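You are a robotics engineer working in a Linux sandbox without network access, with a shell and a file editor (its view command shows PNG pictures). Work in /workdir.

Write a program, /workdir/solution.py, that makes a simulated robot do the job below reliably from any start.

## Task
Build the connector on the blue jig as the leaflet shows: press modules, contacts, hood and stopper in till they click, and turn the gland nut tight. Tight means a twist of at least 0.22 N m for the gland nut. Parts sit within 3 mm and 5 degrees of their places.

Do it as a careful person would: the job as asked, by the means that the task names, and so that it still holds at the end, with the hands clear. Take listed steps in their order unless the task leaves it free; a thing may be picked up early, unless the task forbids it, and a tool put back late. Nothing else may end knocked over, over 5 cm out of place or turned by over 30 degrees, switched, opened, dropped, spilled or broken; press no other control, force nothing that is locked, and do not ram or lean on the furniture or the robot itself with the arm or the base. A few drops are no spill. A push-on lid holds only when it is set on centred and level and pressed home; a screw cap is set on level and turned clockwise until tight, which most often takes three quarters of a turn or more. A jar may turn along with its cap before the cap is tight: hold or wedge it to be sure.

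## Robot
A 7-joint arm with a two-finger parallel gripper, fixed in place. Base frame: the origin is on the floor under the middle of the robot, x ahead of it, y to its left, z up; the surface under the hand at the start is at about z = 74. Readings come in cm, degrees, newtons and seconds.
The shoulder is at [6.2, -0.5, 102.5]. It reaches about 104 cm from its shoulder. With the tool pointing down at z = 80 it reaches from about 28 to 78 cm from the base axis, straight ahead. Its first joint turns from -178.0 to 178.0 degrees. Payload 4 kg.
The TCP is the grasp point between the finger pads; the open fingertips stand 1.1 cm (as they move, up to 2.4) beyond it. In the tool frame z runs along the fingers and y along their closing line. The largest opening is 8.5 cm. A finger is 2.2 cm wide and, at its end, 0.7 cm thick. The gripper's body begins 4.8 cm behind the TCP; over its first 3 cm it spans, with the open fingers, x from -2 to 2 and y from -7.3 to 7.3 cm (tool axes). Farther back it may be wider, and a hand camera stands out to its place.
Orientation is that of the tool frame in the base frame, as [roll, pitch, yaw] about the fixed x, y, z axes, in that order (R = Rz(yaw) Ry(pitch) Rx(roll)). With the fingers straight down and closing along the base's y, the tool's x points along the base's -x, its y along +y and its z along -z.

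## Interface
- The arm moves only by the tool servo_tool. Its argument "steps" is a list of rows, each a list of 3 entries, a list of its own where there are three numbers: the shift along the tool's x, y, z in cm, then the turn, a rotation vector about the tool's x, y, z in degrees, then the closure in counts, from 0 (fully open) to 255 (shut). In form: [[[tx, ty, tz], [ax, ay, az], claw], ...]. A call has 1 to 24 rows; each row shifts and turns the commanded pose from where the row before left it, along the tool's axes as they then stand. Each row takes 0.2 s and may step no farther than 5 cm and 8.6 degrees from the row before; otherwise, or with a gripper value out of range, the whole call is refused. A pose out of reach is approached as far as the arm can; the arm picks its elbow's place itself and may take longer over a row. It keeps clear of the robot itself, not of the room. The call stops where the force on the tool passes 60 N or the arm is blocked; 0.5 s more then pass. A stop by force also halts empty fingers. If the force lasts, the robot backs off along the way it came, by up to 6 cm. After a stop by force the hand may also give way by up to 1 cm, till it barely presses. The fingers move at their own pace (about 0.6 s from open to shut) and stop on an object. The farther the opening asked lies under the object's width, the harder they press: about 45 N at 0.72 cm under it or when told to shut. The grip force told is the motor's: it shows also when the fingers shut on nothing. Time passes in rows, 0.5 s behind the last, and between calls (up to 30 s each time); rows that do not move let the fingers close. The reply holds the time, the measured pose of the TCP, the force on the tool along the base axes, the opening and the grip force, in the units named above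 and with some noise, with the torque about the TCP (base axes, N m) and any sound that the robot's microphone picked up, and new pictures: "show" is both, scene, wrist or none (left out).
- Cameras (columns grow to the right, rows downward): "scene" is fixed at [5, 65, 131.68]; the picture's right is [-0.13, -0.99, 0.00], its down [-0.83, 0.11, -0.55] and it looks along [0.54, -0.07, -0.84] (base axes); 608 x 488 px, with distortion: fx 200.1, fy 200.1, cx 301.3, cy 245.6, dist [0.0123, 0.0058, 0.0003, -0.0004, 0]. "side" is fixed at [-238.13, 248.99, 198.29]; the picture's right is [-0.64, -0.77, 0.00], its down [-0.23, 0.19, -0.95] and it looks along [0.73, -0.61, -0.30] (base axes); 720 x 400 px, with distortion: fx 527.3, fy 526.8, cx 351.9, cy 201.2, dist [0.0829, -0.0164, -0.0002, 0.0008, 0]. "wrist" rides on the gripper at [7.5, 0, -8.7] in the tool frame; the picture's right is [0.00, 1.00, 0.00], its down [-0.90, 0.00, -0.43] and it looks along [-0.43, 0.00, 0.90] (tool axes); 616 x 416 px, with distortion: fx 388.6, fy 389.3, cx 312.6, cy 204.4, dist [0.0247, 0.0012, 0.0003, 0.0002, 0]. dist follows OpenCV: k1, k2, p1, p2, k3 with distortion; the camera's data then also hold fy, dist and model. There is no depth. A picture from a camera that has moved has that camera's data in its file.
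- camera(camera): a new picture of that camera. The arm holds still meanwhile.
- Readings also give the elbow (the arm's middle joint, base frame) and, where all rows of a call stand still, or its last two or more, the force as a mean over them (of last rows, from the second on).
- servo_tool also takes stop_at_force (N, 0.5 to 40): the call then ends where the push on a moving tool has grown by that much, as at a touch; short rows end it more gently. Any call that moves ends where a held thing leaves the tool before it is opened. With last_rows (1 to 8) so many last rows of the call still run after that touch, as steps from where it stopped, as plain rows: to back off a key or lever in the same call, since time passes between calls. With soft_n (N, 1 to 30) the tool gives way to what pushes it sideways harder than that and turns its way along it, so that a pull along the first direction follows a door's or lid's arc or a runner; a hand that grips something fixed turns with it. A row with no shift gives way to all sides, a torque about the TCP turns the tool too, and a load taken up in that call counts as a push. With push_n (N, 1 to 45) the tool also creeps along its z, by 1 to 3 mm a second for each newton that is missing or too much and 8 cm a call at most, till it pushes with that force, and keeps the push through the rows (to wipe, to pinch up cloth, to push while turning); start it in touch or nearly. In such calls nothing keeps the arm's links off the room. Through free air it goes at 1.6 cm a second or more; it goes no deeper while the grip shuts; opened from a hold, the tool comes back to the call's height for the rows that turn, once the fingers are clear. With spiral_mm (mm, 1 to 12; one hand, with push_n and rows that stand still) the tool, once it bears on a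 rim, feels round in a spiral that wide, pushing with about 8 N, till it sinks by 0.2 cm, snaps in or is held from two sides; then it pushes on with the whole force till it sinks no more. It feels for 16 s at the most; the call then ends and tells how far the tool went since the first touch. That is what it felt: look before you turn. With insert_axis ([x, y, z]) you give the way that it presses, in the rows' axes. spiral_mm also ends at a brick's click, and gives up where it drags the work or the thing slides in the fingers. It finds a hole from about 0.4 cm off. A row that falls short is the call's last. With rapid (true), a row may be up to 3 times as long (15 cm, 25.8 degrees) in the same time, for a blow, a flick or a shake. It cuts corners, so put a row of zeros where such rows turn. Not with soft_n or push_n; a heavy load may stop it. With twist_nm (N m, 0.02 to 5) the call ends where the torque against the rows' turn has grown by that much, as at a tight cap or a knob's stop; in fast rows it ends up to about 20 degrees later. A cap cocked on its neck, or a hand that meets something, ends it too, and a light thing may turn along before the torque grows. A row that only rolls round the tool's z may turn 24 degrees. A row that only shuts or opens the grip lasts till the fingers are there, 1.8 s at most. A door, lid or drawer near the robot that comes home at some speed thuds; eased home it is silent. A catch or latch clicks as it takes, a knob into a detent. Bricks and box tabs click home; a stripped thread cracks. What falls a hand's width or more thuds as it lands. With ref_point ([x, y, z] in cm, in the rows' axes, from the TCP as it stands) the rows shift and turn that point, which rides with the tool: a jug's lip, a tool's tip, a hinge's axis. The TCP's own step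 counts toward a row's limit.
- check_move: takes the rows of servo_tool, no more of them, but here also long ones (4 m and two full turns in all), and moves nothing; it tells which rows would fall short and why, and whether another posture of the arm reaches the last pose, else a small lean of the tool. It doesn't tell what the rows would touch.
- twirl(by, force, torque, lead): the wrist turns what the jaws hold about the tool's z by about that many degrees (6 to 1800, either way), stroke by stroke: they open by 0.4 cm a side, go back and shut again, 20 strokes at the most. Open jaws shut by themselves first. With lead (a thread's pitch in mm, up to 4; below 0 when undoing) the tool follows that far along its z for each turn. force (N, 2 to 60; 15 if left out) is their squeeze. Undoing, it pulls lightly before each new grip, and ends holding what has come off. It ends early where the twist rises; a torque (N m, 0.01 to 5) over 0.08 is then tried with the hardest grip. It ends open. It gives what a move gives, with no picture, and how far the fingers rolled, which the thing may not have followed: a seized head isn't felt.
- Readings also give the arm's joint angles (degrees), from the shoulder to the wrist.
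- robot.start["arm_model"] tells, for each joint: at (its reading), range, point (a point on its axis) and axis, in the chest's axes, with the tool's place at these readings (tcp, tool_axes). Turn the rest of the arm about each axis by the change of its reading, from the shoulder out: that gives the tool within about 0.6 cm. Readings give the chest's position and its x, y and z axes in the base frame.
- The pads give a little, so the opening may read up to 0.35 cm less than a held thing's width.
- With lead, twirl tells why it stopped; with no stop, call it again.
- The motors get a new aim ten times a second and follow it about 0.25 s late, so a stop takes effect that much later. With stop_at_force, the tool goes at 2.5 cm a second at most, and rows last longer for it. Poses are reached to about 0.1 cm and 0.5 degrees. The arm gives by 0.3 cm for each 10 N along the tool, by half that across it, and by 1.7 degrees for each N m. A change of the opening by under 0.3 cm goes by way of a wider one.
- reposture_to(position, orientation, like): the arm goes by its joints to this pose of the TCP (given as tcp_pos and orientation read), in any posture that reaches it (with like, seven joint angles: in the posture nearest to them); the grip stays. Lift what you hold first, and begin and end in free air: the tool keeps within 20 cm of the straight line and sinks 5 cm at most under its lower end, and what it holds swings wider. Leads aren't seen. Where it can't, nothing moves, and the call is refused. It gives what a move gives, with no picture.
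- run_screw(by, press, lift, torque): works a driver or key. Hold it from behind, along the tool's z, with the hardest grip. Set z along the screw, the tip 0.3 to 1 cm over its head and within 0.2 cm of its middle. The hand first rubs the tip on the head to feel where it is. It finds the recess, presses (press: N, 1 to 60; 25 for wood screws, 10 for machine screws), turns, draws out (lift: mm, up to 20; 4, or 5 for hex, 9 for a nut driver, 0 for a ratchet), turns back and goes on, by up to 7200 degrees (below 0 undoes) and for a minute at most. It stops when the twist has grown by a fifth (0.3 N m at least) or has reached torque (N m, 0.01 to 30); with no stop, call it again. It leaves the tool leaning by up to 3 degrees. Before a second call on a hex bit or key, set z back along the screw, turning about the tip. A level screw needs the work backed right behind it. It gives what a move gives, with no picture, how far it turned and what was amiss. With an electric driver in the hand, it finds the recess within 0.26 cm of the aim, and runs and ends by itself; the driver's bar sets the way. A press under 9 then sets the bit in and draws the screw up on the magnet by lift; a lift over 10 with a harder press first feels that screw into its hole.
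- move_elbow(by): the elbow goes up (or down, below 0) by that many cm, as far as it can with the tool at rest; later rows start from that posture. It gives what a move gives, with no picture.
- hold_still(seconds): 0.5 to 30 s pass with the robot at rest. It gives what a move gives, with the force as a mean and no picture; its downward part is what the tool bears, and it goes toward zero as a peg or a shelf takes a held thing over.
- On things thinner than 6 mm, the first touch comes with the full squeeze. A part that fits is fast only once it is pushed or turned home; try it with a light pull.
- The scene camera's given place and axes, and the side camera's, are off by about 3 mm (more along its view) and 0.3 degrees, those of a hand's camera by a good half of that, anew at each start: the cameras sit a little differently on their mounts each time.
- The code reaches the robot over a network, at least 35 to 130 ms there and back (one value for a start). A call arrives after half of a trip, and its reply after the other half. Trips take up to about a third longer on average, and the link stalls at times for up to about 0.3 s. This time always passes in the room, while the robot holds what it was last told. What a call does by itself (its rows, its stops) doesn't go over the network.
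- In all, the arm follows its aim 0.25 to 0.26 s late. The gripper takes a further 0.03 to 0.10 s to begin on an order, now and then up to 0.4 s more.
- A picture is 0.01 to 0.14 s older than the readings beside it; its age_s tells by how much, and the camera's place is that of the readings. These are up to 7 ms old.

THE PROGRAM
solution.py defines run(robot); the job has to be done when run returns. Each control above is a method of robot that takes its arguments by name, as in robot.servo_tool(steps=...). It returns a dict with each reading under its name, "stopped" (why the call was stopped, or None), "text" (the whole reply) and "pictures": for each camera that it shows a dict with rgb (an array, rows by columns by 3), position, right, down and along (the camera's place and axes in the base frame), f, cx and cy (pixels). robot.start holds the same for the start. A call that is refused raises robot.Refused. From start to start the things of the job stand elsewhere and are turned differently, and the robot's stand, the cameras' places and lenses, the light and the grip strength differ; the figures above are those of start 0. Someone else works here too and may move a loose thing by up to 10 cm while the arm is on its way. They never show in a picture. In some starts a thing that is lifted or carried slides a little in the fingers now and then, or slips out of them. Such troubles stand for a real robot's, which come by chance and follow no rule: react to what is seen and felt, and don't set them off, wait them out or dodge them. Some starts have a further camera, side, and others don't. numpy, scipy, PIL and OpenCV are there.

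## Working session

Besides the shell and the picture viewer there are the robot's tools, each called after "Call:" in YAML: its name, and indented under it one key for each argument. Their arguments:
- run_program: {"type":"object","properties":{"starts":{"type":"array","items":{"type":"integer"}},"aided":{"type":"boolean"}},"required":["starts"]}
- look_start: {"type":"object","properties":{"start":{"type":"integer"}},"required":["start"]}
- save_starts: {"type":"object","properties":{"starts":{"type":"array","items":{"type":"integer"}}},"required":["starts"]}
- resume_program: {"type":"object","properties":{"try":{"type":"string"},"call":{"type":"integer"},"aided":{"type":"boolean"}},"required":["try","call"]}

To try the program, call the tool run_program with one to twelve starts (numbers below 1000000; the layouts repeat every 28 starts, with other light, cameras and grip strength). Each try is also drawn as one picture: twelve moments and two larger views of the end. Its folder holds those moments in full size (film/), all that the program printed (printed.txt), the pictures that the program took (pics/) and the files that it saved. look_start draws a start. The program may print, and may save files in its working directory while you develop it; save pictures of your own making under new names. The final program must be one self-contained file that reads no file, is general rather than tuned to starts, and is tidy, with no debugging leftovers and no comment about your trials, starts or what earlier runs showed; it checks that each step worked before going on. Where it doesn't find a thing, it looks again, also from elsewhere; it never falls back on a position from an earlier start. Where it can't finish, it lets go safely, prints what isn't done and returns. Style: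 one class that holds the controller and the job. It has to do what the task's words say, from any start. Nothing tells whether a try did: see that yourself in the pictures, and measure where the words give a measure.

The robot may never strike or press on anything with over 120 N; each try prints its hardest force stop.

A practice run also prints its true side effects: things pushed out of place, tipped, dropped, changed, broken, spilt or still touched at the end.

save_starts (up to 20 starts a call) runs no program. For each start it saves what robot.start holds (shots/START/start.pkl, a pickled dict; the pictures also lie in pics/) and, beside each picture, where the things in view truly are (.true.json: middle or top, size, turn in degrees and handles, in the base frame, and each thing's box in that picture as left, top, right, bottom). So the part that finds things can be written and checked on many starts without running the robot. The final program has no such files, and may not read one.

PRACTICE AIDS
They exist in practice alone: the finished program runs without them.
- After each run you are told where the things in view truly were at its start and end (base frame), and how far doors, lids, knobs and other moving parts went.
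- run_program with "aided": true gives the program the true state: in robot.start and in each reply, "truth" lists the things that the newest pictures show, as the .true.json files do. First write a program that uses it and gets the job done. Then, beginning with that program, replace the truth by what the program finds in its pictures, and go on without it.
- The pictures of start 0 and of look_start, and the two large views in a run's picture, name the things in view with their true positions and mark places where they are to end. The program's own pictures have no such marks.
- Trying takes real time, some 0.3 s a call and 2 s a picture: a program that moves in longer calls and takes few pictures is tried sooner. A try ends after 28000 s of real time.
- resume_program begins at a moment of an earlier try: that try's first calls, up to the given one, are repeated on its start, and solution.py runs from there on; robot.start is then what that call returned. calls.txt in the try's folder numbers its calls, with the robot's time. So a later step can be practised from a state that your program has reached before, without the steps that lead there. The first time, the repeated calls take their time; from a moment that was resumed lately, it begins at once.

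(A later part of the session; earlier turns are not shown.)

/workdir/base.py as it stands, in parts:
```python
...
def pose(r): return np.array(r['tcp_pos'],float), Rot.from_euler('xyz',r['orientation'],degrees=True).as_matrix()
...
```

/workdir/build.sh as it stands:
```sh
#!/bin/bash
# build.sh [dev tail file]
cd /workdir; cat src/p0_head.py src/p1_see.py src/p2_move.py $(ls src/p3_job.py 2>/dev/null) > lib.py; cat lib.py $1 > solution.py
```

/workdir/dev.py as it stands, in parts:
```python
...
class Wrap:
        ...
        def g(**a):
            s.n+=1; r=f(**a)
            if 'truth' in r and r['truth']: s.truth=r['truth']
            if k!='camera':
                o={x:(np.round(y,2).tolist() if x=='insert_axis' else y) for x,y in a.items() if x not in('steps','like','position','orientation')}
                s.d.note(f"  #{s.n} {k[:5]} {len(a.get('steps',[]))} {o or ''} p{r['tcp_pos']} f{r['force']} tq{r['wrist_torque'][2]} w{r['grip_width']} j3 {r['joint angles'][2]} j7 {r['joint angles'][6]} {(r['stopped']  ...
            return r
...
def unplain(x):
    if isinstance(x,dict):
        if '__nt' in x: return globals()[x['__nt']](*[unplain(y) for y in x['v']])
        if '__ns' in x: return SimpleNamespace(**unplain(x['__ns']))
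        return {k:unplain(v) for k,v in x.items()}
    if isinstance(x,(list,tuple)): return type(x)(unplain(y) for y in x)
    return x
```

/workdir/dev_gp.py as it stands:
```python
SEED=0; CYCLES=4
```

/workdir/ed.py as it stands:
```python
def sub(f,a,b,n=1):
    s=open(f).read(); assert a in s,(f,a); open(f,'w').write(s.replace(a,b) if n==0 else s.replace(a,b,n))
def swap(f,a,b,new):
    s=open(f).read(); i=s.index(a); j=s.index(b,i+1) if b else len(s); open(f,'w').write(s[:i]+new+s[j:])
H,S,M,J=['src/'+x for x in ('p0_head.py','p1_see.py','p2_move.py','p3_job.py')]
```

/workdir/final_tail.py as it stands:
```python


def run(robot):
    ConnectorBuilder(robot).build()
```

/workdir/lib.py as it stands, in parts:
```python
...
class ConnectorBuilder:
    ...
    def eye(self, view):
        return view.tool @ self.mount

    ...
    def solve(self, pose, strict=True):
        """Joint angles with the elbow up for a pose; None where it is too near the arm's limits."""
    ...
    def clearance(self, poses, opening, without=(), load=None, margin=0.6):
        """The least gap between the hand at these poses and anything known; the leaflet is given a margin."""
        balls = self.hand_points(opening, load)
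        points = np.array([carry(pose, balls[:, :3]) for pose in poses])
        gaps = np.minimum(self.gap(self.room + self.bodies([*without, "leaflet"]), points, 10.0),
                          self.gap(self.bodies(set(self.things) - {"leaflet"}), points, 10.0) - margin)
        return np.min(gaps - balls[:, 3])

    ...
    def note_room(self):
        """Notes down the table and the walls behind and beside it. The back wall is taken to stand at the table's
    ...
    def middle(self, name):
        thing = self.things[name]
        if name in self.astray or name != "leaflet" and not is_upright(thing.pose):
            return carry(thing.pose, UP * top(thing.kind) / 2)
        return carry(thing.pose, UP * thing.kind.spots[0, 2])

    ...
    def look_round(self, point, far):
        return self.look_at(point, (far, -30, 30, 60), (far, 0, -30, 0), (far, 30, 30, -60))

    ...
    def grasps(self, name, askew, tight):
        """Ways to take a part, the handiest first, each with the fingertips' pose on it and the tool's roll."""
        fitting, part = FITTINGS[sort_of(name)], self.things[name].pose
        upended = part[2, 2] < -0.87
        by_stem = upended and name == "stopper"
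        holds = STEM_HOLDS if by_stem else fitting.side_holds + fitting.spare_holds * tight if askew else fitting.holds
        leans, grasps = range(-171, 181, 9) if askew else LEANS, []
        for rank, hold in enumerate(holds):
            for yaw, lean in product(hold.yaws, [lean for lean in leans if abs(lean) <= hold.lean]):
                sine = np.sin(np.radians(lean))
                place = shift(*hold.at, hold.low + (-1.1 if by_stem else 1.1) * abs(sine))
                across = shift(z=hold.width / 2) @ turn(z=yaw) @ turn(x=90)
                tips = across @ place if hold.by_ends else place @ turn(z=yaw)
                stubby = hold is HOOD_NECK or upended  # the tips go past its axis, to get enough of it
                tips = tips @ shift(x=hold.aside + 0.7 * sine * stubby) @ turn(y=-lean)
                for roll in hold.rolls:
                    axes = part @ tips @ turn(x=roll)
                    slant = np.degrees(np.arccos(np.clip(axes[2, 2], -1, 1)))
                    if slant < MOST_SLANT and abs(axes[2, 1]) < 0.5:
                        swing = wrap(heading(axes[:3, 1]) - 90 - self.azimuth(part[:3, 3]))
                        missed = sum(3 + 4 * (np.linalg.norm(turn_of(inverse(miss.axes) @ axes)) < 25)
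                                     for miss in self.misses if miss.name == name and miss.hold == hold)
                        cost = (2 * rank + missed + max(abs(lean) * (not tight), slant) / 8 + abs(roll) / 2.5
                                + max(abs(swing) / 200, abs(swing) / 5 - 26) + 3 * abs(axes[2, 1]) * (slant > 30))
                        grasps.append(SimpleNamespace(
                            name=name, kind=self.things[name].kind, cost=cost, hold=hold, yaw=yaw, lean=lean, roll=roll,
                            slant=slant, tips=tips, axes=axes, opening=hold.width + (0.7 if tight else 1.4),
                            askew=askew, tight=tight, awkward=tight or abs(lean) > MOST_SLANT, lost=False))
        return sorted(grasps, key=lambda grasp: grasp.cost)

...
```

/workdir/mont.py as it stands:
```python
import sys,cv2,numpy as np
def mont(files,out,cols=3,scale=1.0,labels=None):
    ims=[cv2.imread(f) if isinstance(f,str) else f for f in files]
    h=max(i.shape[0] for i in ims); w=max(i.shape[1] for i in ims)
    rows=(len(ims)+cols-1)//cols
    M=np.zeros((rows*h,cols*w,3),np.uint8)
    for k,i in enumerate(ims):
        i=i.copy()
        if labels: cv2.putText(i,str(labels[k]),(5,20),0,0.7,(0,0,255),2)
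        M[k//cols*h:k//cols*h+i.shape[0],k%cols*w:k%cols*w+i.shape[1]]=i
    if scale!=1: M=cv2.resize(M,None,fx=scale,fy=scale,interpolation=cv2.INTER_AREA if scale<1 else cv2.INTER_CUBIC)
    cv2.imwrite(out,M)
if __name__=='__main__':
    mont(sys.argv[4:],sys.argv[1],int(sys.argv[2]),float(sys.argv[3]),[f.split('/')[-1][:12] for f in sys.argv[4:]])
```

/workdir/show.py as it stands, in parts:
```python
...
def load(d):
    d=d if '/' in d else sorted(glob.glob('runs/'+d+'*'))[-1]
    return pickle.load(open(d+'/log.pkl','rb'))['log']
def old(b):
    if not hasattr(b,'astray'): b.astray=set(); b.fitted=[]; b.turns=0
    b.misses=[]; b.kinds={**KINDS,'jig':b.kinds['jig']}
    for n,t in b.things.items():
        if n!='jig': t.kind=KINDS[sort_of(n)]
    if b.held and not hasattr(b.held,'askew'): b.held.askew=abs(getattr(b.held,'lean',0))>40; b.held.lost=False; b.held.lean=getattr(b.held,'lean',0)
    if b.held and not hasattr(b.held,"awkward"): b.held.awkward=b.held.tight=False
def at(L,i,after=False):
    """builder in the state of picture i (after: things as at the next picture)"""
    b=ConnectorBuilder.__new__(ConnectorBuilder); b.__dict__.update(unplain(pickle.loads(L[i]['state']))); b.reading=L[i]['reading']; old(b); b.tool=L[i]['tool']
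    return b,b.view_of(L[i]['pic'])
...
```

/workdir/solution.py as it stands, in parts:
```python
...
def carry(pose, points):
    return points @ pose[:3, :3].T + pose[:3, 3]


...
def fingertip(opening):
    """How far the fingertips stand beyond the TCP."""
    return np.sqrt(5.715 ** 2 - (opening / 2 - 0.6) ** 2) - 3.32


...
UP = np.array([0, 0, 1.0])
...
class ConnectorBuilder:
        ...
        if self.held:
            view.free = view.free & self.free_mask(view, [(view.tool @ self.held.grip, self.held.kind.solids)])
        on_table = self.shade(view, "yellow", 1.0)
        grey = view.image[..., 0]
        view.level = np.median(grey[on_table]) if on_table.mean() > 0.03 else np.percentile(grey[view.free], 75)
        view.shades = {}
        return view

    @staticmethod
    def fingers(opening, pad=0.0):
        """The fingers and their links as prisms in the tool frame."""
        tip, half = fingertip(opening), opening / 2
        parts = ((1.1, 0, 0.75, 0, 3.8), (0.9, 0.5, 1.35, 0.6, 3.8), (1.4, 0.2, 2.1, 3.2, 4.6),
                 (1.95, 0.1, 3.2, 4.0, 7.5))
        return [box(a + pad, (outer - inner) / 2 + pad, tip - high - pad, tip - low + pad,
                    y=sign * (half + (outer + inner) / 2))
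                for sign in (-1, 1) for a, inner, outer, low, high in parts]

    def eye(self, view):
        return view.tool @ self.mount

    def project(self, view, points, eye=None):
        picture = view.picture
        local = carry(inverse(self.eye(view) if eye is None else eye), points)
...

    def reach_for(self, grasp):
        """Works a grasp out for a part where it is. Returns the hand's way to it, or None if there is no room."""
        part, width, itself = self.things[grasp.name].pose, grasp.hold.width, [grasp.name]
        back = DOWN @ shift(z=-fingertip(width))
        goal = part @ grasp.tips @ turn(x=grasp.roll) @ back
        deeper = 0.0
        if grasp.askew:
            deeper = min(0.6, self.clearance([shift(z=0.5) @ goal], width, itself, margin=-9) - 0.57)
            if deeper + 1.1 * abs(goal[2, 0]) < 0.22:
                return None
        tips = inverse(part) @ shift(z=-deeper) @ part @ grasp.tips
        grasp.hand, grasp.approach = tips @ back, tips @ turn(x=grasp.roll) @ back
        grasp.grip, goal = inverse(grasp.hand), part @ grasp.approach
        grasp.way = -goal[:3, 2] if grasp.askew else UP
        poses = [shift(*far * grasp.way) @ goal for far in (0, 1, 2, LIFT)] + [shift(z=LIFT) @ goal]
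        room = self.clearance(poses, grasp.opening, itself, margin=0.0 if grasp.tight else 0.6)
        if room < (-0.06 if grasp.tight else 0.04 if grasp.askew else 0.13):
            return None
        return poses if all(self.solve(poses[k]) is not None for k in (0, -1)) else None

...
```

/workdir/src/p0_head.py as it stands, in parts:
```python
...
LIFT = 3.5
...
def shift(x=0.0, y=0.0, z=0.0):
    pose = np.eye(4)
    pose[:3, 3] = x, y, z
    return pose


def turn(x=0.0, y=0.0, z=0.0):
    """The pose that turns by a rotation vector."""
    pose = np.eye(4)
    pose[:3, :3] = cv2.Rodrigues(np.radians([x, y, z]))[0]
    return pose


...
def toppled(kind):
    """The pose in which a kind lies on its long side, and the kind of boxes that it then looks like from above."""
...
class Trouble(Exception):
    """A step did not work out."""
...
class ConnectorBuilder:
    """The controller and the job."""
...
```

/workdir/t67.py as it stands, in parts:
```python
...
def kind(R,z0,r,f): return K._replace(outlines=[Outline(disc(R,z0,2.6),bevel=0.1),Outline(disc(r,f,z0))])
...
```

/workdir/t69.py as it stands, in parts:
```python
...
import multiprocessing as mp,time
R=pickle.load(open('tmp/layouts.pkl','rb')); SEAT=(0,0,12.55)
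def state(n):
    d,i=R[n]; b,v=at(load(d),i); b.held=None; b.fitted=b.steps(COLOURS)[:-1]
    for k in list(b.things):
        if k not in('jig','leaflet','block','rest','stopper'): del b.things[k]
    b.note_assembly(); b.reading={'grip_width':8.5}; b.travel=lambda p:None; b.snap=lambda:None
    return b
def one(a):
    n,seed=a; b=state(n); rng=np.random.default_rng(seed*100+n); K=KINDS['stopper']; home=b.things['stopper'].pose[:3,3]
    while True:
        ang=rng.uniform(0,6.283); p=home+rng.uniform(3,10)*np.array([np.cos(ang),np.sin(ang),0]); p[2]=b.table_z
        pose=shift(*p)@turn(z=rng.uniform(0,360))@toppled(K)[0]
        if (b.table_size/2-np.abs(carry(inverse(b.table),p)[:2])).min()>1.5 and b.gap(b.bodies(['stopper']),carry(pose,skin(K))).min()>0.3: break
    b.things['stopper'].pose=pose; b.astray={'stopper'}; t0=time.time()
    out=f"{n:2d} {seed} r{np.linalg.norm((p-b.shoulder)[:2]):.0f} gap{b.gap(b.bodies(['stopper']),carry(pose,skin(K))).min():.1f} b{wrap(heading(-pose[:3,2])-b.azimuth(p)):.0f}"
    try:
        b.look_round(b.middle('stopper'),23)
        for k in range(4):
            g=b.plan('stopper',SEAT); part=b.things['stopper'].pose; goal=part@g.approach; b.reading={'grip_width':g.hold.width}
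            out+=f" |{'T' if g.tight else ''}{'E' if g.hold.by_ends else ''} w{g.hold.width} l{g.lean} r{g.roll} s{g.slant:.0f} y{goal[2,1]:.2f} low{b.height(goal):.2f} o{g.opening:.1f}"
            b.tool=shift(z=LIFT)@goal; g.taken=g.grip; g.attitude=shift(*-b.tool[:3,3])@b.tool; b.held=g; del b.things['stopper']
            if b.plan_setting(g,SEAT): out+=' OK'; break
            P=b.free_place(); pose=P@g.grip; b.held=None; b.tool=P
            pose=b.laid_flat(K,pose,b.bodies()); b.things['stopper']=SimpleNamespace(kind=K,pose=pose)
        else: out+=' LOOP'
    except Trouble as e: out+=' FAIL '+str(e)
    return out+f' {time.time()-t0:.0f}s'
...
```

```bash
cd /workdir && export OMP_NUM_THREADS=1 OPENBLAS_NUM_THREADS=1 && cat > t70.py <<'EOF'
from show import *
R=pickle.load(open('tmp/layouts.pkl','rb')); S={}
for n,(d,i) in R.items(): l=load(d)[i]; S[n]=(l['state'],l['tool'])
for d in glob.glob('runs/041_*'):
    l=[l for l in load(d) if l['tag'].startswith('stopper')][0]; S[int(d.split('start')[1])]=(l['state'],l['tool'])
pickle.dump(S,open('tmp/states.pkl','wb')); print(sorted(S))
EOF
python t70.py; python - <<'EOF'
exec(open('ed.py').read())
f='t69.py'
sub(f,"R=pickle.load(open('tmp/layouts.pkl','rb'))","R=pickle.load(open('tmp/states.pkl','rb'))")
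sub(f,"d,i=R[n]; b,v=at(load(d),i); b.held=None;","b=ConnectorBuilder.__new__(ConnectorBuilder); b.__dict__.update(unplain(pickle.loads(R[n][0]))); b.held=None; old(b); b.tool=R[n][1]; b.note_room();")
sub(f,"@toppled(K)[0]","@[toppled(K)[0],shift(z=2.6)@turn(x=180),shift(z=0.38)@turn(x=73),np.eye(4)][(0,1,2,1,0,3)[seed%6]]")
sub(f,".min()>0.3: break",".min()>0.02: break")
sub(f,"        b.look_round(b.middle('stopper'),23)\n","        out+=f\" v{len(b.look_round(b.middle('stopper'),32))}{len(b.look_round(b.middle('stopper'),23))}\"\n")
sub(f," l{g.lean}"," a{g.hold.aside} l{g.lean}")
EOF
NP=2 timeout 570 python t69.py 6 > tmp/g2.txt; wc -l tmp/g2.txt; grep -c OK tmp/g2.txt; grep -v OK tmp/g2.txt; grep -v v33 tmp/g2.txt | cut -c1-100; awk '$2==1' tmp/g2.txt | cut -c1-130 | head -12
```

```text
[0, 1, 2, 3, 5, 6, 7, 8, 9, 10, 11, 12, 13, 14, 15, 16, 17, 18, 19, 20, 21, 23, 25]
138 tmp/g2.txt
138
 7 3 r70 gap0.8 b104 v31 | w0.9 a-0.55 l153 r-18 s32 y0.28 low1.06 o2.3 | w0.9 a0 l-126 r0 s54 y0.00
18 2 r76 gap3.3 b-41 v32 | w1.8 a0 l-36 r0 s37 y-0.00 low0.07 o3.2 | w1.8 a0 l0 r0 s0 y0.00 low1.74 
18 3 r75 gap1.2 b15 v32 | w0.9 a0.55 l-126 r-10 s55 y0.10 low1.25 o2.3 | w1.8 a0 l-45 r0 s45 y-0.00 
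 0 1 r74 gap2.4 b-140 v33 | w0.9 a0 l-126 r0 s54 y0.00 low1.35 o2.3 | w1.8 a0 l-45 r0 s45 y0.00 low0.07 o3.2 | w1.8 a0 l0 r0 s0 y-
 1 1 r64 gap3.6 b-30 v33 | w0.9 a0 l-126 r0 s54 y0.00 low1.35 o2.3 | w1.8 a0 l-45 r0 s45 y0.00 low0.07 o3.2 | w1.8 a0 l0 r0 s0 y-0
 2 1 r48 gap3.2 b-53 v33 | w0.9 a0 l-126 r0 s54 y0.00 low1.35 o2.3 | w1.8 a0 l45 r0 s45 y0.00 low0.65 o3.2 OK 10s
 3 1 r60 gap4.9 b66 v33 | w0.9 a0 l-126 r0 s54 y0.00 low1.35 o2.3 | w1.8 a0 l-45 r0 s45 y0.00 low0.07 o3.2 | w1.8 a0 l0 r0 s0 y0.0
 5 1 r80 gap3.6 b-129 v33 | w0.9 a0 l-126 r0 s54 y-0.00 low1.35 o2.3 | w1.8 a0 l-45 r0 s45 y0.00 low0.07 o3.2 | w1.8 a0 l0 r0 s0 y
 6 1 r65 gap0.3 b71 v33 | w0.9 a0 l-126 r0 s54 y0.00 low2.20 o2.3 | w1.8 a0 l-54 r0 s36 y0.00 low0.07 o3.2 | w1.8 a0 l0 r0 s0 y-0.
 7 1 r72 gap4.4 b-45 v33 | w0.9 a0 l-126 r0 s54 y0.00 low1.35 o2.3 | w1.8 a0 l-63 r0 s27 y0.00 low0.07 o3.2 | w1.8 a0 l-45 r0 s45 
 8 1 r42 gap6.0 b82 v33 | w0.9 a0 l-126 r0 s54 y0.00 low1.35 o2.3 | w1.8 a0 l-63 r0 s27 y-0.00 low0.27 o3.2 | w1.8 a0 l-45 r0 s45 
 9 1 r44 gap6.0 b80 v33 | w0.9 a0 l-126 r0 s54 y-0.00 low1.35 o2.3 | w1.8 a0 l-54 r0 s36 y-0.00 low0.07 o3.2 | w1.8 a0 l0 r0 s0 y0
10 1 r44 gap2.3 b-24 v33 | w0.9 a0 l-126 r0 s54 y0.00 low1.35 o2.3 | w1.8 a0 l-45 r0 s45 y0.00 low0.07 o3.2 | w1.8 a0 l0 r0 s0 y-0
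11 1 r34 gap6.0 b120 v33 | w0.9 a0 l126 r0 s54 y-0.00 low0.21 o2.3 | w1.8 a0 l-54 r0 s36 y-0.00 low0.07 o3.2 | w1.8 a0 l0 r0 s0 y0
12 1 r55 gap0.3 b144 v33 | w0.9 a0 l-126 r0 s54 y-0.00 low1.35 o2.3 | w1.8 a0 l-54 r0 s36 y-0.00 low0.07 o3.2 | w1.8 a0 l0 r0 s0 y
```

```bash
cd /workdir && export OMP_NUM_THREADS=1 OPENBLAS_NUM_THREADS=1 && python - <<'EOF'
exec(open('ed.py').read())
sub(J,'''        grasp.way = -goal[:3, 2] if grasp.askew else UP
''','''        if grasp.askew and not grasp.kind.period and not grasp.hold.by_ends:
            bite = self.bite(grasp)
            if bite < (0.16 if grasp.tight or width < 1.5 else 0.32):
                return None
            grasp.cost += 15 * max(min(0.5, 0.38 * width) - bite, 0)
        grasp.way = -goal[:3, 2] if grasp.askew else UP
''')
sub(J,'''    def reach_for(self, grasp):''','''    @staticmethod
    def bite(grasp):
        """How far inside the pads' edges they bear on a round part."""
        solid = min(grasp.kind.solids, key=lambda prism: abs(2 * prism.r - grasp.hold.width))
        x, _, z = carry(grasp.grip, np.linspace(solid.z0 * UP, solid.z1 * UP, 20)).T
        return np.minimum(1.1 - np.abs(x), fingertip(grasp.hold.width) - z).max()

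    def reach_for(self, grasp):''')
sub('t69.py'," o{g.opening:.1f}"," B{b.bite(g):.2f}")
EOF
./build.sh final_tail.py; cp final_v2.py solution.py; NP=2 timeout 570 python t69.py 6 5 6 7 13 15 18 23 0 > tmp/g2.txt; wc -l tmp/g2.txt; grep -c OK tmp/g2.txt; grep -v OK tmp/g2.txt; cut -d'|' -f1,2 tmp/g2.txt | cut -c1-100
```

```text
48 tmp/g2.txt
48
 5 0 r84 gap6.0 b96 v33 |T w1.8 a0 l81 r10 s27 y-0.42 low0.07 B0.17 
 5 1 r80 gap3.6 b-129 v33 | w0.9 a0 l-126 r0 s54 y-0.00 low1.35 B0.73 
 5 2 r81 gap2.5 b-54 v33 | w1.8 a0 l-27 r0 s46 y-0.00 low0.58 B0.38 OK 0s
 5 3 r82 gap5.7 b46 v33 | w0.9 a0 l-126 r0 s54 y0.00 low1.35 B0.73 
 5 4 r81 gap3.4 b-100 v33 |T w0.9 a0 l90 r0 s15 y0.26 low0.07 B0.54 
 5 5 r78 gap2.0 b101 v33 | w1.8 a0 l16 r0 s16 y0.00 low1.76 B0.57 OK 0s
 6 0 r63 gap0.6 b159 v33 | w1.8 a0 l99 r0 s9 y0.00 low0.14 B0.65 
 6 1 r65 gap0.3 b71 v33 | w0.9 a0 l-126 r0 s54 y0.00 low2.20 B0.23 
 6 2 r73 gap6.0 b62 v33 | w1.8 a0 l-63 r0 s10 y-0.00 low0.16 B0.79 
 6 3 r63 gap1.4 b7 v33 | w0.9 a0 l-126 r0 s54 y0.00 low1.61 B0.58 
 6 4 r70 gap0.3 b24 v33 |T w0.9 a0 l-90 r10 s20 y0.34 low0.07 B0.41 
 6 5 r71 gap6.0 b116 v33 | w1.8 a0 l0 r0 s0 y0.00 low1.70 B0.90 OK 0s
 7 0 r72 gap1.7 b8 v33 |TE w2.6 a0 l0 r0 s0 y0.00 low0.52 B0.36 
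 7 1 r72 gap4.4 b-45 v33 | w0.9 a0 l-126 r0 s54 y0.00 low1.35 B0.73 
 7 2 r74 gap3.9 b-89 v33 | w1.8 a0 l-27 r10 s47 y-0.12 low0.07 B0.61 
 7 3 r70 gap0.8 b104 v31 | w0.9 a-0.55 l153 r-18 s32 y0.28 low1.06 B0.54 
 7 4 r73 gap4.0 b49 v33 | w1.8 a0 l-90 r10 s5 y0.09 low0.16 B0.58 
 7 5 r70 gap1.0 b143 v33 | w1.8 a0 l0 r0 s0 y0.00 low1.70 B0.90 OK 0s
13 0 r74 gap2.9 b-45 v33 | w1.8 a0 l-54 r0 s36 y-0.00 low0.07 B0.65 
13 1 r81 gap6.0 b71 v33 | w0.9 a0 l-126 r0 s54 y0.00 low1.35 B0.73 
13 2 r80 gap4.2 b-46 v33 | w1.8 a0 l-36 r0 s37 y-0.00 low0.07 B0.76 
13 3 r80 gap5.8 b129 v33 | w0.9 a0 l-126 r0 s54 y0.00 low1.35 B0.73 
13 4 r82 gap6.0 b32 v33 | w1.8 a0 l-63 r10 s27 y0.11 low0.07 B0.55 
13 5 r80 gap6.0 b104 v33 | w1.8 a0 l16 r0 s16 y0.00 low1.76 B0.57 OK 0s
15 0 r80 gap2.1 b56 v33 | w1.8 a0 l-54 r10 s35 y0.12 low0.07 B0.53 
15 1 r74 gap2.6 b74 v33 | w0.9 a0 l-126 r0 s54 y0.00 low1.35 B0.73 
15 2 r79 gap1.2 b38 v33 |T w0.9 a0 l-54 r0 s19 y-0.00 low0.07 B0.40 
15 3 r82 gap4.2 b145 v33 | w0.9 a0 l-126 r0 s54 y0.00 low1.35 B0.73 
15 4 r75 gap1.9 b-175 v33 | w1.8 a0 l99 r0 s9 y0.00 low0.14 B0.65 
15 5 r75 gap1.8 b87 v33 | w1.8 a0 l8 r0 s8 y0.00 low1.73 B0.74 OK 0s
18 0 r75 gap1.0 b121 v33 | w1.8 a0 l90 r0 s15 y-0.26 low0.17 B0.33 
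18 1 r80 gap6.0 b38 v33 | w0.9 a0 l-126 r0 s54 y0.00 low1.35 B0.73 
18 2 r76 gap3.3 b-41 v32 | w1.8 a0 l-36 r0 s37 y-0.00 low0.07 B0.76 
18 3 r75 gap1.2 b15 v32 | w0.9 a0.55 l-126 r-10 s55 y0.10 low1.25 B0.28 
18 4 r80 gap5.8 b101 v33 |T w1.8 a0 l-90 r0 s15 y0.26 low0.07 B0.42 
18 5 r71 gap1.9 b121 v33 | w1.8 a0 l-24 r0 s24 y0.00 low1.78 B0.41 OK 1s
23 0 r59 gap6.0 b43 v33 | w1.8 a0 l-45 r0 s45 y-0.00 low0.07 B0.63 
23 1 r63 gap3.1 b77 v33 | w0.9 a0 l-126 r0 s54 y0.00 low1.35 B0.73 
23 2 r63 gap2.2 b-30 v33 | w1.8 a0 l-36 r0 s37 y-0.00 low0.07 B0.76 
23 3 r62 gap2.6 b-106 v33 | w0.9 a0 l-126 r0 s54 y-0.00 low1.35 B0.73 
23 4 r56 gap6.0 b172 v33 | w1.8 a0 l63 r0 s27 y0.00 low0.07 B0.65 
23 5 r59 gap2.3 b91 v33 | w1.8 a0 l0 r0 s0 y0.00 low1.70 B0.90 OK 0s
 0 0 r68 gap1.8 b10 v33 | w1.8 a0 l-90 r0 s0 y-0.00 low0.40 B0.48 
 0 1 r74 gap2.4 b-140 v33 | w0.9 a0 l-126 r0 s54 y0.00 low1.35 B0.73 
 0 2 r65 gap0.2 b5 v33 |T w0.9 a0 l-72 r0 s1 y-0.00 low0.07 B0.45 
 0 3 r65 gap1.0 b132 v33 | w0.9 a0 l-126 r0 s54 y0.00 low1.77 B0.48 
 0 4 r72 gap0.3 b35 v33 |T w0.9 a0 l-81 r0 s9 y-0.00 low0.14 B0.67 
 0 5 r75 gap2.5 b92 v33 | w1.8 a0 l8 r0 s8 y0.00 low1.73 B0.74 OK 0s
```

```bash
cd /workdir && export OMP_NUM_THREADS=1 OPENBLAS_NUM_THREADS=1 && cat > t71.py <<'EOF'
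from t69 import *
import t69
P=ConnectorBuilder.plan
def plan(b,name,seat):
    for g in b.grasps(name,True,True):
        if g.hold.by_ends and g.hold.aside==0:
            c=g.cost; r=b.reach_for(g); goal=b.things[name].pose@g.approach if hasattr(g,'approach') else None
            if goal is not None: print(g.yaw,round(g.slant),round(c,1),bool(r),[b.solve(p) is not None for p in (goal,shift(z=LIFT)@goal)],b.clearance([goal],g.opening,[name],margin=0).round(2),b.solve(goal,False).round(0))
    raise Trouble('x')
ConnectorBuilder.plan=plan
print(one((5,0)))
EOF
python t71.py
```

```text
180 0 15.0 False [False, False] 0.33 [  78.   92.    0.  -12.    0.   98. -174.]
195 15 16.8 False [False, False] 0.12 [  78.   90.    0.   -6.   -2.   81. -173.]
210 30 18.7 False [False, False] 0.12 [  77.   70.    0.   45.   -7.   35. -168.]
 5 0 r84 gap6.0 b96 v33 FAIL x 0s
```

```bash
cd /workdir && export OMP_NUM_THREADS=1 OPENBLAS_NUM_THREADS=1 && python - <<'EOF'
exec(open('ed.py').read())
sub(J,'''            for yaw, lean in product(hold.yaws, [lean for lean in leans if abs(lean) <= hold.lean]):''','''            sides = (90, -90) if hold.by_ends else (0,)
            for yaw, side, lean in product(hold.yaws, sides, [lean for lean in leans if abs(lean) <= hold.lean]):''')
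sub(J,"@ turn(z=yaw) @ turn(x=90)\n                tips","@ turn(z=yaw) @ turn(x=side)\n                tips")
EOF
./build.sh final_tail.py; NP=2 timeout 570 python t69.py 6 5 18 > tmp/g2.txt; awk '$2==0||$2==4' tmp/g2.txt | cut -c1-150; echo "SEED=1; CYCLES=5" > dev_gp.py; ./build.sh "dev.py dev_gp.py dev_g.py"; python -c "import solution"
```

```text
 5 0 r84 gap6.0 b96 v33 |TE w2.6 a0 l0 r0 s30 y0.00 low0.07 B0.30 | w1.8 a0 l-63 r0 s27 y-0.00 low0.07 B0.69 | w1.8 a0 l-54 r0 s36 y0.00 low0.07 B0.65
 5 4 r81 gap3.4 b-100 v33 |T w0.9 a0 l90 r0 s15 y0.26 low0.07 B0.54 | w1.8 a0 l54 r0 s36 y0.00 low0.07 B0.65 | w1.8 a0 l0 r0 s0 y0.00 low1.74 B0.90 OK
18 0 r75 gap1.0 b121 v33 | w1.8 a0 l90 r0 s15 y-0.26 low0.17 B0.33 | w1.8 a0 l45 r0 s45 y-0.00 low0.07 B0.63 | w1.8 a0 l0 r0 s0 y-0.00 low1.74 B0.90 O
18 4 r80 gap5.8 b101 v33 |T w1.8 a0 l-90 r0 s15 y0.26 low0.07 B0.42 | w1.8 a0 l45 r0 s45 y0.00 low0.07 B0.66 | w1.8 a0 l0 r0 s0 y0.00 low1.74 B0.90 OK
```

Call:
run_program:
  starts: [0,5,6,7,13,15,17,18]
  aided: true

```text
start 0: the program ran to its end; ended at 730 s after 414 calls; force stops 0; side effects: cn stopper on the floor; picture: runs/042_start0/film.png
truly, at the start (base frame, cm): connector jig middle [26.9, 32.9, 75.4], turned 102.0 degrees; connector housing middle [67.9, 18.7, 78.1], turned -35.0 degrees; housing gasket middle [62.9, 11.7, 76.5], turned -35.0 degrees; rubber grommet middle [6.6, 64.7, 78.0], turned -43.0 degrees; orange module middle [17.7, 61.3, 79.0], turned -43.0 degrees; power contact middle [-0.6, 57.1, 76.7], turned -43.0 degrees; power contact middle [3.0, 60.9, 76.7], turned -43.0 degrees; white module middle [10.2, 68.5, 79.0], turned -43.0 degrees; power contact middle [3.2, 53.6, 76.7], turned -43.0 degrees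; power contact middle [6.8, 57.4, 76.7], turned -43.0 degrees; blue module middle [21.5, 57.8, 79.0], turned -43.0 degrees; power contact middle [7.0, 50.0, 76.7], turned -43.0 degrees; power contact middle [10.6, 53.8, 76.7], turned -43.0 degrees; green module middle [13.9, 64.9, 79.0], turned -43.0 degrees; power contact middle [10.8, 46.4, 76.7], turned -43.0 degrees; power contact middle [14.4, 50.2, 76.7], turned -43.0 degrees
truly, at the end (base frame, cm): connector jig middle [26.9, 32.9, 75.4], turned 102.0 degrees; connector housing middle [67.9, 18.7, 78.1], turned -35.0 degrees; housing gasket middle [62.9, 11.7, 76.5], turned -35.0 degrees; rubber grommet middle [6.6, 64.7, 78.0], turned -43.0 degrees; orange module middle [17.7, 61.3, 79.0], turned -43.0 degrees; power contact middle [-0.5, 57.1, 76.7], turned -43.0 degrees; power contact middle [3.0, 60.9, 76.7], turned -43.0 degrees; white module middle [10.2, 68.5, 79.0], turned -43.0 degrees; power contact middle [3.3, 53.5, 76.7], turned -43.0 degrees; power contact middle [6.8, 57.3, 76.7], turned -43.0 degrees; blue module middle [21.6, 58.1, 79.0], turned -43.0 degrees; power contact middle [7.0, 50.0, 76.7], turned -43.0 degrees; power contact middle [10.6, 53.8, 76.7], turned -43.0 degrees; green module middle [14.0, 64.9, 79.0], turned -43.0 degrees; power contact middle [10.8, 46.4, 76.7], turned -43.0 degrees; power contact middle [14.4, 50.2, 76.7], turned -43.0 degrees
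Trouble: the fingers did not shut on the stopper
Trouble: the stopper is not to be found
Trouble: the stopper is not to be found
Trouble: the stopper is not to be found
Trouble: the stopper is not to be found
Trouble: the stopper is not to be found
Trouble: the stopper is not to be found
Trouble: the stopper is not to be found
Trouble: the stopper is not to be found
Traceback (most recent call last):
  File "solution.py", line 1919, in run
    d.keep_trying(d.cycle)
    ~~~~~~~~~~~~~^^^^^^^^^
  File "solution.py", line 1776, in keep_trying
    raise Defeat("the step fails again and again")
<run_path>.Defeat: the step fails again and again

start 5: the program ran to its end; ended at 566 s after 261 calls; force stops 0; side effects: none; picture: runs/042_start5/film.png
truly, at the start (base frame, cm): connector jig middle [33.1, 40.3, 75.4], turned -44.0 degrees; connector housing middle [70.3, 20.3, 78.1], turned -32.0 degrees; housing gasket middle [65.7, 13.0, 76.5], turned -32.0 degrees; rubber grommet middle [9.6, 71.4, 78.0], turned -41.0 degrees; orange module middle [20.9, 68.4, 79.0], turned -41.0 degrees; power contact middle [2.8, 63.6, 76.7], turned -41.0 degrees; power contact middle [6.2, 67.5, 76.7], turned -41.0 degrees; white module middle [13.0, 75.3, 79.0], turned -41.0 degrees; power contact middle [6.7, 60.2, 76.7], turned -41.0 degrees; power contact middle [10.1, 64.1, 76.7], turned -41.0 degrees; blue module middle [19.1, 62.2, 79.0], turned 51.0 degrees; power contact middle [10.6, 56.7, 76.7], turned -41.0 degrees; power contact middle [14.0, 60.6, 76.7], turned -41.0 degrees; green module middle [17.0, 71.9, 79.0], turned -41.0 degrees; power contact middle [14.5, 53.3, 76.7], turned -41.0 degrees; power contact middle [17.9, 57.2, 76.7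], turned -41.0 degrees
truly, at the end (base frame, cm): connector jig middle [33.1, 40.3, 75.4], turned -44.0 degrees; connector housing middle [70.3, 20.3, 78.1], turned -32.0 degrees; housing gasket middle [65.7, 13.0, 76.5], turned -32.0 degrees; orange module middle [20.9, 68.4, 79.0], turned -41.0 degrees; power contact middle [2.8, 63.6, 76.7], turned -41.0 degrees; power contact middle [6.2, 67.5, 76.7], turned -41.0 degrees; white module middle [13.0, 75.3, 79.0], turned -41.0 degrees; power contact middle [6.7, 60.2, 76.7], turned -41.0 degrees; power contact middle [10.1, 64.1, 76.7], turned -41.0 degrees; blue module middle [19.1, 62.2, 79.0], turned 51.0 degrees; power contact middle [10.6, 56.7, 76.7], turned -41.0 degrees; power contact middle [14.0, 60.6, 76.7], turned -41.0 degrees; green module middle [17.0, 71.9, 79.0], turned -41.0 degrees; power contact middle [14.5, 53.3, 76.7], turned -41.0 degrees; power contact middle [17.9, 57.2, 76.7], turned -41.0 degrees; connector hood middle [83.7, 31.0, 78.5], turned -51.0 degrees
Traceback (most recent call last):
  File "solution.py", line 1910, in scatter
    s.travel(shift(z=3)@P); s.line(P,0.5,stop_at_force=5); s.open_to(3.4); s.send([s.tool]*2); s.held=None; s.lift(5)
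    ~~~~~~~~^^^^^^^^^^^^^^
  File "solution.py", line 985, in travel
    raise Trouble("stopped on the way: " + self.reading["stopped"])
<run_path>.Trouble: stopped on the way: stopped in row 7: the held thing left the tool; the commanded pose is now the measured one

start 6: the program ran to its end; ended at 816 s after 362 calls; force stops 0; side effects: cn stopper is still touched; picture: runs/042_start6/film.png
truly, at the start (base frame, cm): connector jig middle [37.3, 32.6, 75.4], turned -140.0 degrees; connector housing middle [49.9, 15.7, 75.9], turned 73.0 degrees; housing gasket middle [69.3, 3.7, 76.5], turned -38.0 degrees; orange module middle [27.6, 56.8, 79.0], turned -47.0 degrees; white module middle [20.5, 64.4, 79.0], turned -47.0 degrees; blue module middle [31.1, 53.0, 79.0], turned -47.0 degrees; green module middle [24.0, 60.6, 79.0], turned -47.0 degrees; connector hood middle [90.2, 14.9, 78.6], turned -97.0 degrees; gland nut middle [22.0, 55.1, 78.0], turned -47.0 degrees; connector shell rest middle [74.6, 10.5, 75.1], turned -38.0 degrees
truly, at the end (base frame, cm): connector jig middle [37.3, 32.6, 75.4], turned -140.0 degrees; connector housing middle [49.9, 15.7, 75.9], turned 73.0 degrees; housing gasket middle [69.3, 3.7, 76.5], turned -38.0 degrees; orange module middle [27.6, 56.8, 79.0], turned -47.0 degrees; white module middle [20.5, 64.4, 79.0], turned -47.0 degrees; blue module middle [31.1, 53.0, 79.0], turned -47.0 degrees; green module middle [24.0, 60.6, 79.0], turned -47.0 degrees; power contact middle [19.8, 42.3, 76.7], turned -47.0 degrees; power contact middle [23.6, 45.9, 76.7], turned -47.0 degrees; connector hood middle [90.2, 14.9, 78.6], turned -97.0 degrees; gland nut middle [22.0, 55.1, 78.0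], turned -47.0 degrees; gland stopper middle [34.3, 44.3, 78.5], turned -134.0 degrees; connector parts block middle [20.1, 53.3, 75.6], turned -47.0 degrees; connector leaflet middle [57.9, 43.7, 87.3], turned -45.0 degrees

start 7: the program ran to its end; ended at 949 s after 411 calls; force stops 0; side effects: cn stopper is still touched; picture: runs/042_start7/film.png
truly, at the start (base frame, cm): connector jig middle [41.2, 6.3, 75.4], turned 74.0 degrees; connector housing middle [55.4, -24.5, 78.1], turned -85.0 degrees; housing gasket middle [46.9, -25.2, 76.5], turned -85.0 degrees; rubber grommet middle [52.5, 53.8, 78.0], turned -90.0 degrees; orange module middle [57.8, 43.4, 79.0], turned -90.0 degrees; power contact middle [42.1, 53.7, 76.7], turned -90.0 degrees; power contact middle [47.3, 53.7, 76.7], turned -90.0 degrees; white module middle [57.7, 53.8, 79.0], turned -90.0 degrees; power contact middle [42.2, 48.5, 76.7], turned -90.0 degrees; power contact middle [47.4, 48.5, 76.7], turned -90.0 degrees; blue module middle [57.8, 38.2, 79.0], turned -90.0 degrees; power contact middle [42.2, 43.3, 76.7], turned -90.0 degrees; power contact middle [47.4, 43.3, 76.7], turned -90.0 degrees; green module middle [57.8, 48.6, 79.0], turned -90.0 degrees; power contact middle [42.2, 38.1, 76.7], turned -90.0 degrees; power contact middle [47.4, 38.1, 76.7], turned -90.0 degrees
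truly, at the end (base frame, cm): connector jig middle [41.2, 6.3, 75.4], turned 74.0 degrees; connector housing middle [55.4, -24.5, 78.1], turned -85.0 degrees; housing gasket middle [46.9, -25.2, 76.5], turned -85.0 degrees; rubber grommet middle [52.2, 53.6, 78.0], turned -95.0 degrees; orange module middle [56.3, 42.8, 79.0], turned -96.0 degrees; power contact middle [41.9, 54.6, 76.7], turned -95.0 degrees; power contact middle [47.0, 54.1, 76.7], turned -95.0 degrees; white module middle [57.3, 53.1, 79.0], turned -96.0 degrees; power contact middle [41.4, 49.4, 76.7], turned -95.0 degrees; power contact middle [46.6, 48.9, 76.7], turned -95.0 degrees; blue module middle [62.0, 36.0, 75.8], turned -97.0 degrees; power contact middle [40.9, 44.2, 76.7], turned -95.0 degrees; power contact middle [46.1, 43.7, 76.7], turned -95.0 degrees; green module middle [56.8, 47.9, 79.0], turned -96.0 degrees; power contact middle [40.4, 39.0, 76.7], turned -96.0 degrees; power contact middle [45.6, 38.5, 76.7], turned -95.0 degrees
Trouble: the fingers touched something beside the stopper
Trouble: the fingers did not shut on the stopper

start 13: the program ran to its end; ended at 943 s after 414 calls; force stops 0; side effects: cn stopper is still touched; picture: runs/042_start13/film.png
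truly, at the start (base frame, cm): connector jig middle [29.4, 36.2, 75.4], turned 151.0 degrees; connector housing middle [46.8, 23.6, 75.9], turned 98.0 degrees; housing gasket middle [60.2, 1.1, 76.5], turned -48.0 degrees; orange module middle [24.7, 66.0, 79.0], turned -35.0 degrees; white module middle [16.1, 72.0, 79.0], turned -35.0 degrees; blue module middle [28.9, 63.1, 79.0], turned -35.0 degrees; connector hood middle [72.8, 12.8, 80.2], turned -48.0 degrees; gland nut middle [16.7, 63.8, 78.0], turned 38.0 degrees; connector shell rest middle [66.5, 6.9, 75.1], turned -48.0 degrees; connector leaflet middle [53.6, 45.7, 87.3], turned -45.0 degrees
truly, at the end (base frame, cm): connector jig middle [29.4, 36.2, 75.4], turned 151.0 degrees; connector housing middle [46.8, 23.6, 75.9], turned 98.0 degrees; housing gasket middle [60.2, 1.1, 76.5], turned -48.0 degrees; orange module middle [24.7, 66.0, 79.0], turned -35.0 degrees; white module middle [16.1, 72.0, 79.0], turned -35.0 degrees; blue module middle [28.9, 63.1, 79.0], turned -35.0 degrees; power contact middle [20.1, 50.2, 76.7], turned -35.0 degrees; power contact middle [23.0, 54.5, 76.7], turned -35.0 degrees; connector hood middle [72.8, 12.8, 80.2], turned -48.0 degrees; gland nut middle [16.7, 63.8, 78.0], turned 38.0 degrees; gland stopper middle [30.2, 46.8, 78.3], turned 71.0 degrees; connector parts block middle [18.1, 61.1, 75.6], turned -35.0 degrees; connector leaflet middle [53.6, 45.7, 87.3], turned -45.0 degrees
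Trouble: the fingers did not shut on the stopper

start 15: the program ran to its end; ended at 832 s after 363 calls; force stops 0; side effects: cn stopper is still touched; picture: runs/042_start15/film.png
truly, at the start (base frame, cm): connector jig middle [28.5, 34.4, 75.4], turned -60.0 degrees; connector housing middle [61.0, 18.6, 78.1], turned -36.0 degrees; housing gasket middle [55.9, 11.7, 76.5], turned -36.0 degrees; orange module middle [16.6, 65.9, 79.0], turned -45.0 degrees; white module middle [9.2, 73.3, 79.0], turned -45.0 degrees; blue module middle [20.2, 62.2, 79.0], turned -45.0 degrees; green module middle [12.9, 69.6, 79.0], turned -45.0 degrees; connector hood middle [74.5, 30.7, 78.5], turned -64.0 degrees; gland nut middle [11.0, 64.1, 78.0], turned -45.0 degrees; connector shell rest middle [61.0, 18.6, 75.1], turned -36.0 degrees; connector leaflet middle [43.8, 50.8, 87.3], turned -45.0 degrees
truly, at the end (base frame, cm): connector jig middle [28.5, 34.4, 75.4], turned -60.0 degrees; connector housing middle [61.0, 18.6, 78.1], turned -36.0 degrees; housing gasket middle [55.9, 11.7, 76.5], turned -36.0 degrees; orange module middle [16.6, 65.9, 79.0], turned -45.0 degrees; white module middle [9.2, 73.3, 79.0], turned -45.0 degrees; blue module middle [20.2, 62.2, 79.0], turned -45.0 degrees; green module middle [12.9, 69.6, 79.0], turned -45.0 degrees; power contact middle [12.9, 54.9, 76.7], turned -45.0 degrees; connector hood middle [74.5, 30.7, 78.5], turned -64.0 degrees; gland nut middle [11.0, 64.1, 78.0], turned -45.0 degrees; gland stopper middle [21.8, 50.2, 78.5], turned -98.0 degrees; connector leaflet middle [43.8, 50.8, 87.3], turned -45.0 degrees; connector parts block middle [9.2, 62.2, 75.6], turned -45.0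 degrees
Trouble: the fingers did not shut on the stopper
Trouble: the fingers did not shut on the stopper

start 17: the program ran to its end; ended at 524 s after 319 calls; force stops 0; side effects: cn stopper on the floor; picture: runs/042_start17/film.png
truly, at the start (base frame, cm): connector jig middle [26.4, 26.9, 75.4], turned 113.0 degrees; connector housing middle [65.4, 10.3, 78.1], turned -42.0 degrees; housing gasket middle [59.6, 3.8, 76.5], turned -42.0 degrees; rubber grommet middle [6.8, 58.5, 78.0], turned -43.0 degrees; orange module middle [18.0, 55.3, 79.0], turned -43.0 degrees; power contact middle [-0.3, 50.8, 76.7], turned -43.0 degrees; power contact middle [3.3, 54.7, 76.7], turned -43.0 degrees; white module middle [10.3, 62.3, 79.0], turned -43.0 degrees; power contact middle [3.6, 47.3, 76.7], turned -43.0 degrees; power contact middle [7.1, 51.1, 76.7], turned -43.0 degrees; blue module middle [21.8, 51.7, 79.0], turned -43.0 degrees; power contact middle [7.4, 43.8, 76.7], turned -43.0 degrees; power contact middle [10.9, 47.6, 76.7], turned -43.0 degrees; green module middle [14.1, 58.8, 79.0], turned -43.0 degrees; power contact middle [11.2, 40.3, 76.7], turned -43.0 degrees; power contact middle [14.8, 44.1, 76.7], turned -43.0 degrees
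truly, at the end (base frame, cm): connector jig middle [26.4, 26.9, 75.4], turned 113.0 degrees; connector housing middle [65.4, 10.3, 78.1], turned -42.0 degrees; housing gasket middle [59.6, 3.8, 76.5], turned -42.0 degrees; rubber grommet middle [6.8, 58.5, 78.0], turned -43.0 degrees; orange module middle [18.0, 55.3, 79.0], turned -43.0 degrees; power contact middle [-0.3, 50.8, 76.7], turned -43.0 degrees; power contact middle [3.3, 54.7, 76.7], turned -43.0 degrees; white module middle [10.3, 62.3, 79.0], turned -43.0 degrees; power contact middle [3.6, 47.3, 76.7], turned -43.0 degrees; power contact middle [7.1, 51.1, 76.7], turned -43.0 degrees; blue module middle [21.8, 51.7, 79.0], turned -43.0 degrees; power contact middle [7.4, 43.8, 76.7], turned -43.0 degrees; power contact middle [10.9, 47.6, 76.7], turned -43.0 degrees; green module middle [14.1, 58.8, 79.0], turned -43.0 degrees; power contact middle [11.2, 40.3, 76.7], turned -43.0 degrees; power contact middle [14.8, 44.1, 76.7], turned -43.0 degrees
Trouble: the stopper is not to be found
Trouble: the stopper is not to be found
Trouble: the stopper is not to be found
Trouble: the stopper is not to be found
Trouble: the stopper is not to be found
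Trouble: the stopper is not to be found
Trouble: the stopper is not to be found
Trouble: the stopper is not to be found
Traceback (most recent call last):
  File "solution.py", line 1919, in run
    d.keep_trying(d.cycle)
    ~~~~~~~~~~~~~^^^^^^^^^
  File "solution.py", line 1776, in keep_trying
    raise Defeat("the step fails again and again")
<run_path>.Defeat: the step fails again and again

start 18: the program ran to its end; ended at 680 s after 320 calls; force stops 0; side effects: cn stopper is still touched; picture: runs/042_start18/film.png
truly, at the start (base frame, cm): connector jig middle [35.3, 31.2, 75.4], turned -60.0 degrees; connector housing middle [56.8, 11.4, 76.6], turned -146.0 degrees; housing gasket middle [65.0, 0.3, 76.5], turned -47.0 degrees; rubber grommet middle [21.5, 66.6, 78.0], turned -48.0 degrees; orange module middle [32.3, 62.3, 79.0], turned -48.0 degrees; power contact middle [13.8, 59.7, 76.7], turned -48.0 degrees; power contact middle [17.7, 63.1, 76.7], turned -48.0 degrees; white module middle [25.4, 70.0, 79.0], turned -48.0 degrees; power contact middle [17.2, 55.8, 76.7], turned -48.0 degrees; power contact middle [21.1, 59.2, 76.7], turned -48.0 degrees; blue module middle [35.8, 58.4, 79.0], turned -48.0 degrees; power contact middle [20.7, 51.9, 76.7], turned -48.0 degrees; power contact middle [24.6, 55.4, 76.7], turned -48.0 degrees; green module middle [28.9, 66.2, 79.0], turned -48.0 degrees; power contact middle [24.1, 48.0, 76.7], turned -48.0 degrees; power contact middle [28.0, 51.5, 76.7], turned -48.0 degrees
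truly, at the end (base frame, cm): connector jig middle [35.3, 31.2, 75.4], turned -60.0 degrees; connector housing middle [56.8, 11.4, 76.6], turned -146.0 degrees; housing gasket middle [65.0, 0.3, 76.5], turned -47.0 degrees; orange module middle [32.3, 62.3, 79.0], turned -48.0 degrees; power contact middle [13.8, 59.7, 76.7], turned -48.0 degrees; white module middle [25.4, 70.0, 79.0], turned -48.0 degrees; blue module middle [35.8, 58.4, 79.0], turned -48.0 degrees; green module middle [28.4, 66.3, 79.0], turned -45.0 degrees; connector hood middle [77.5, 12.1, 80.2], turned -47.0 degrees; gland nut middle [26.7, 60.8, 78.0], turned -48.0 degrees; gland stopper middle [32.9, 46.4, 78.5], turned -153.0 degrees; connector parts block middle [24.8, 59.0, 75.6], turned -48.0 degrees; connector leaflet middle [57.3, 42.3, 87.3], turned -45.0 degrees
```

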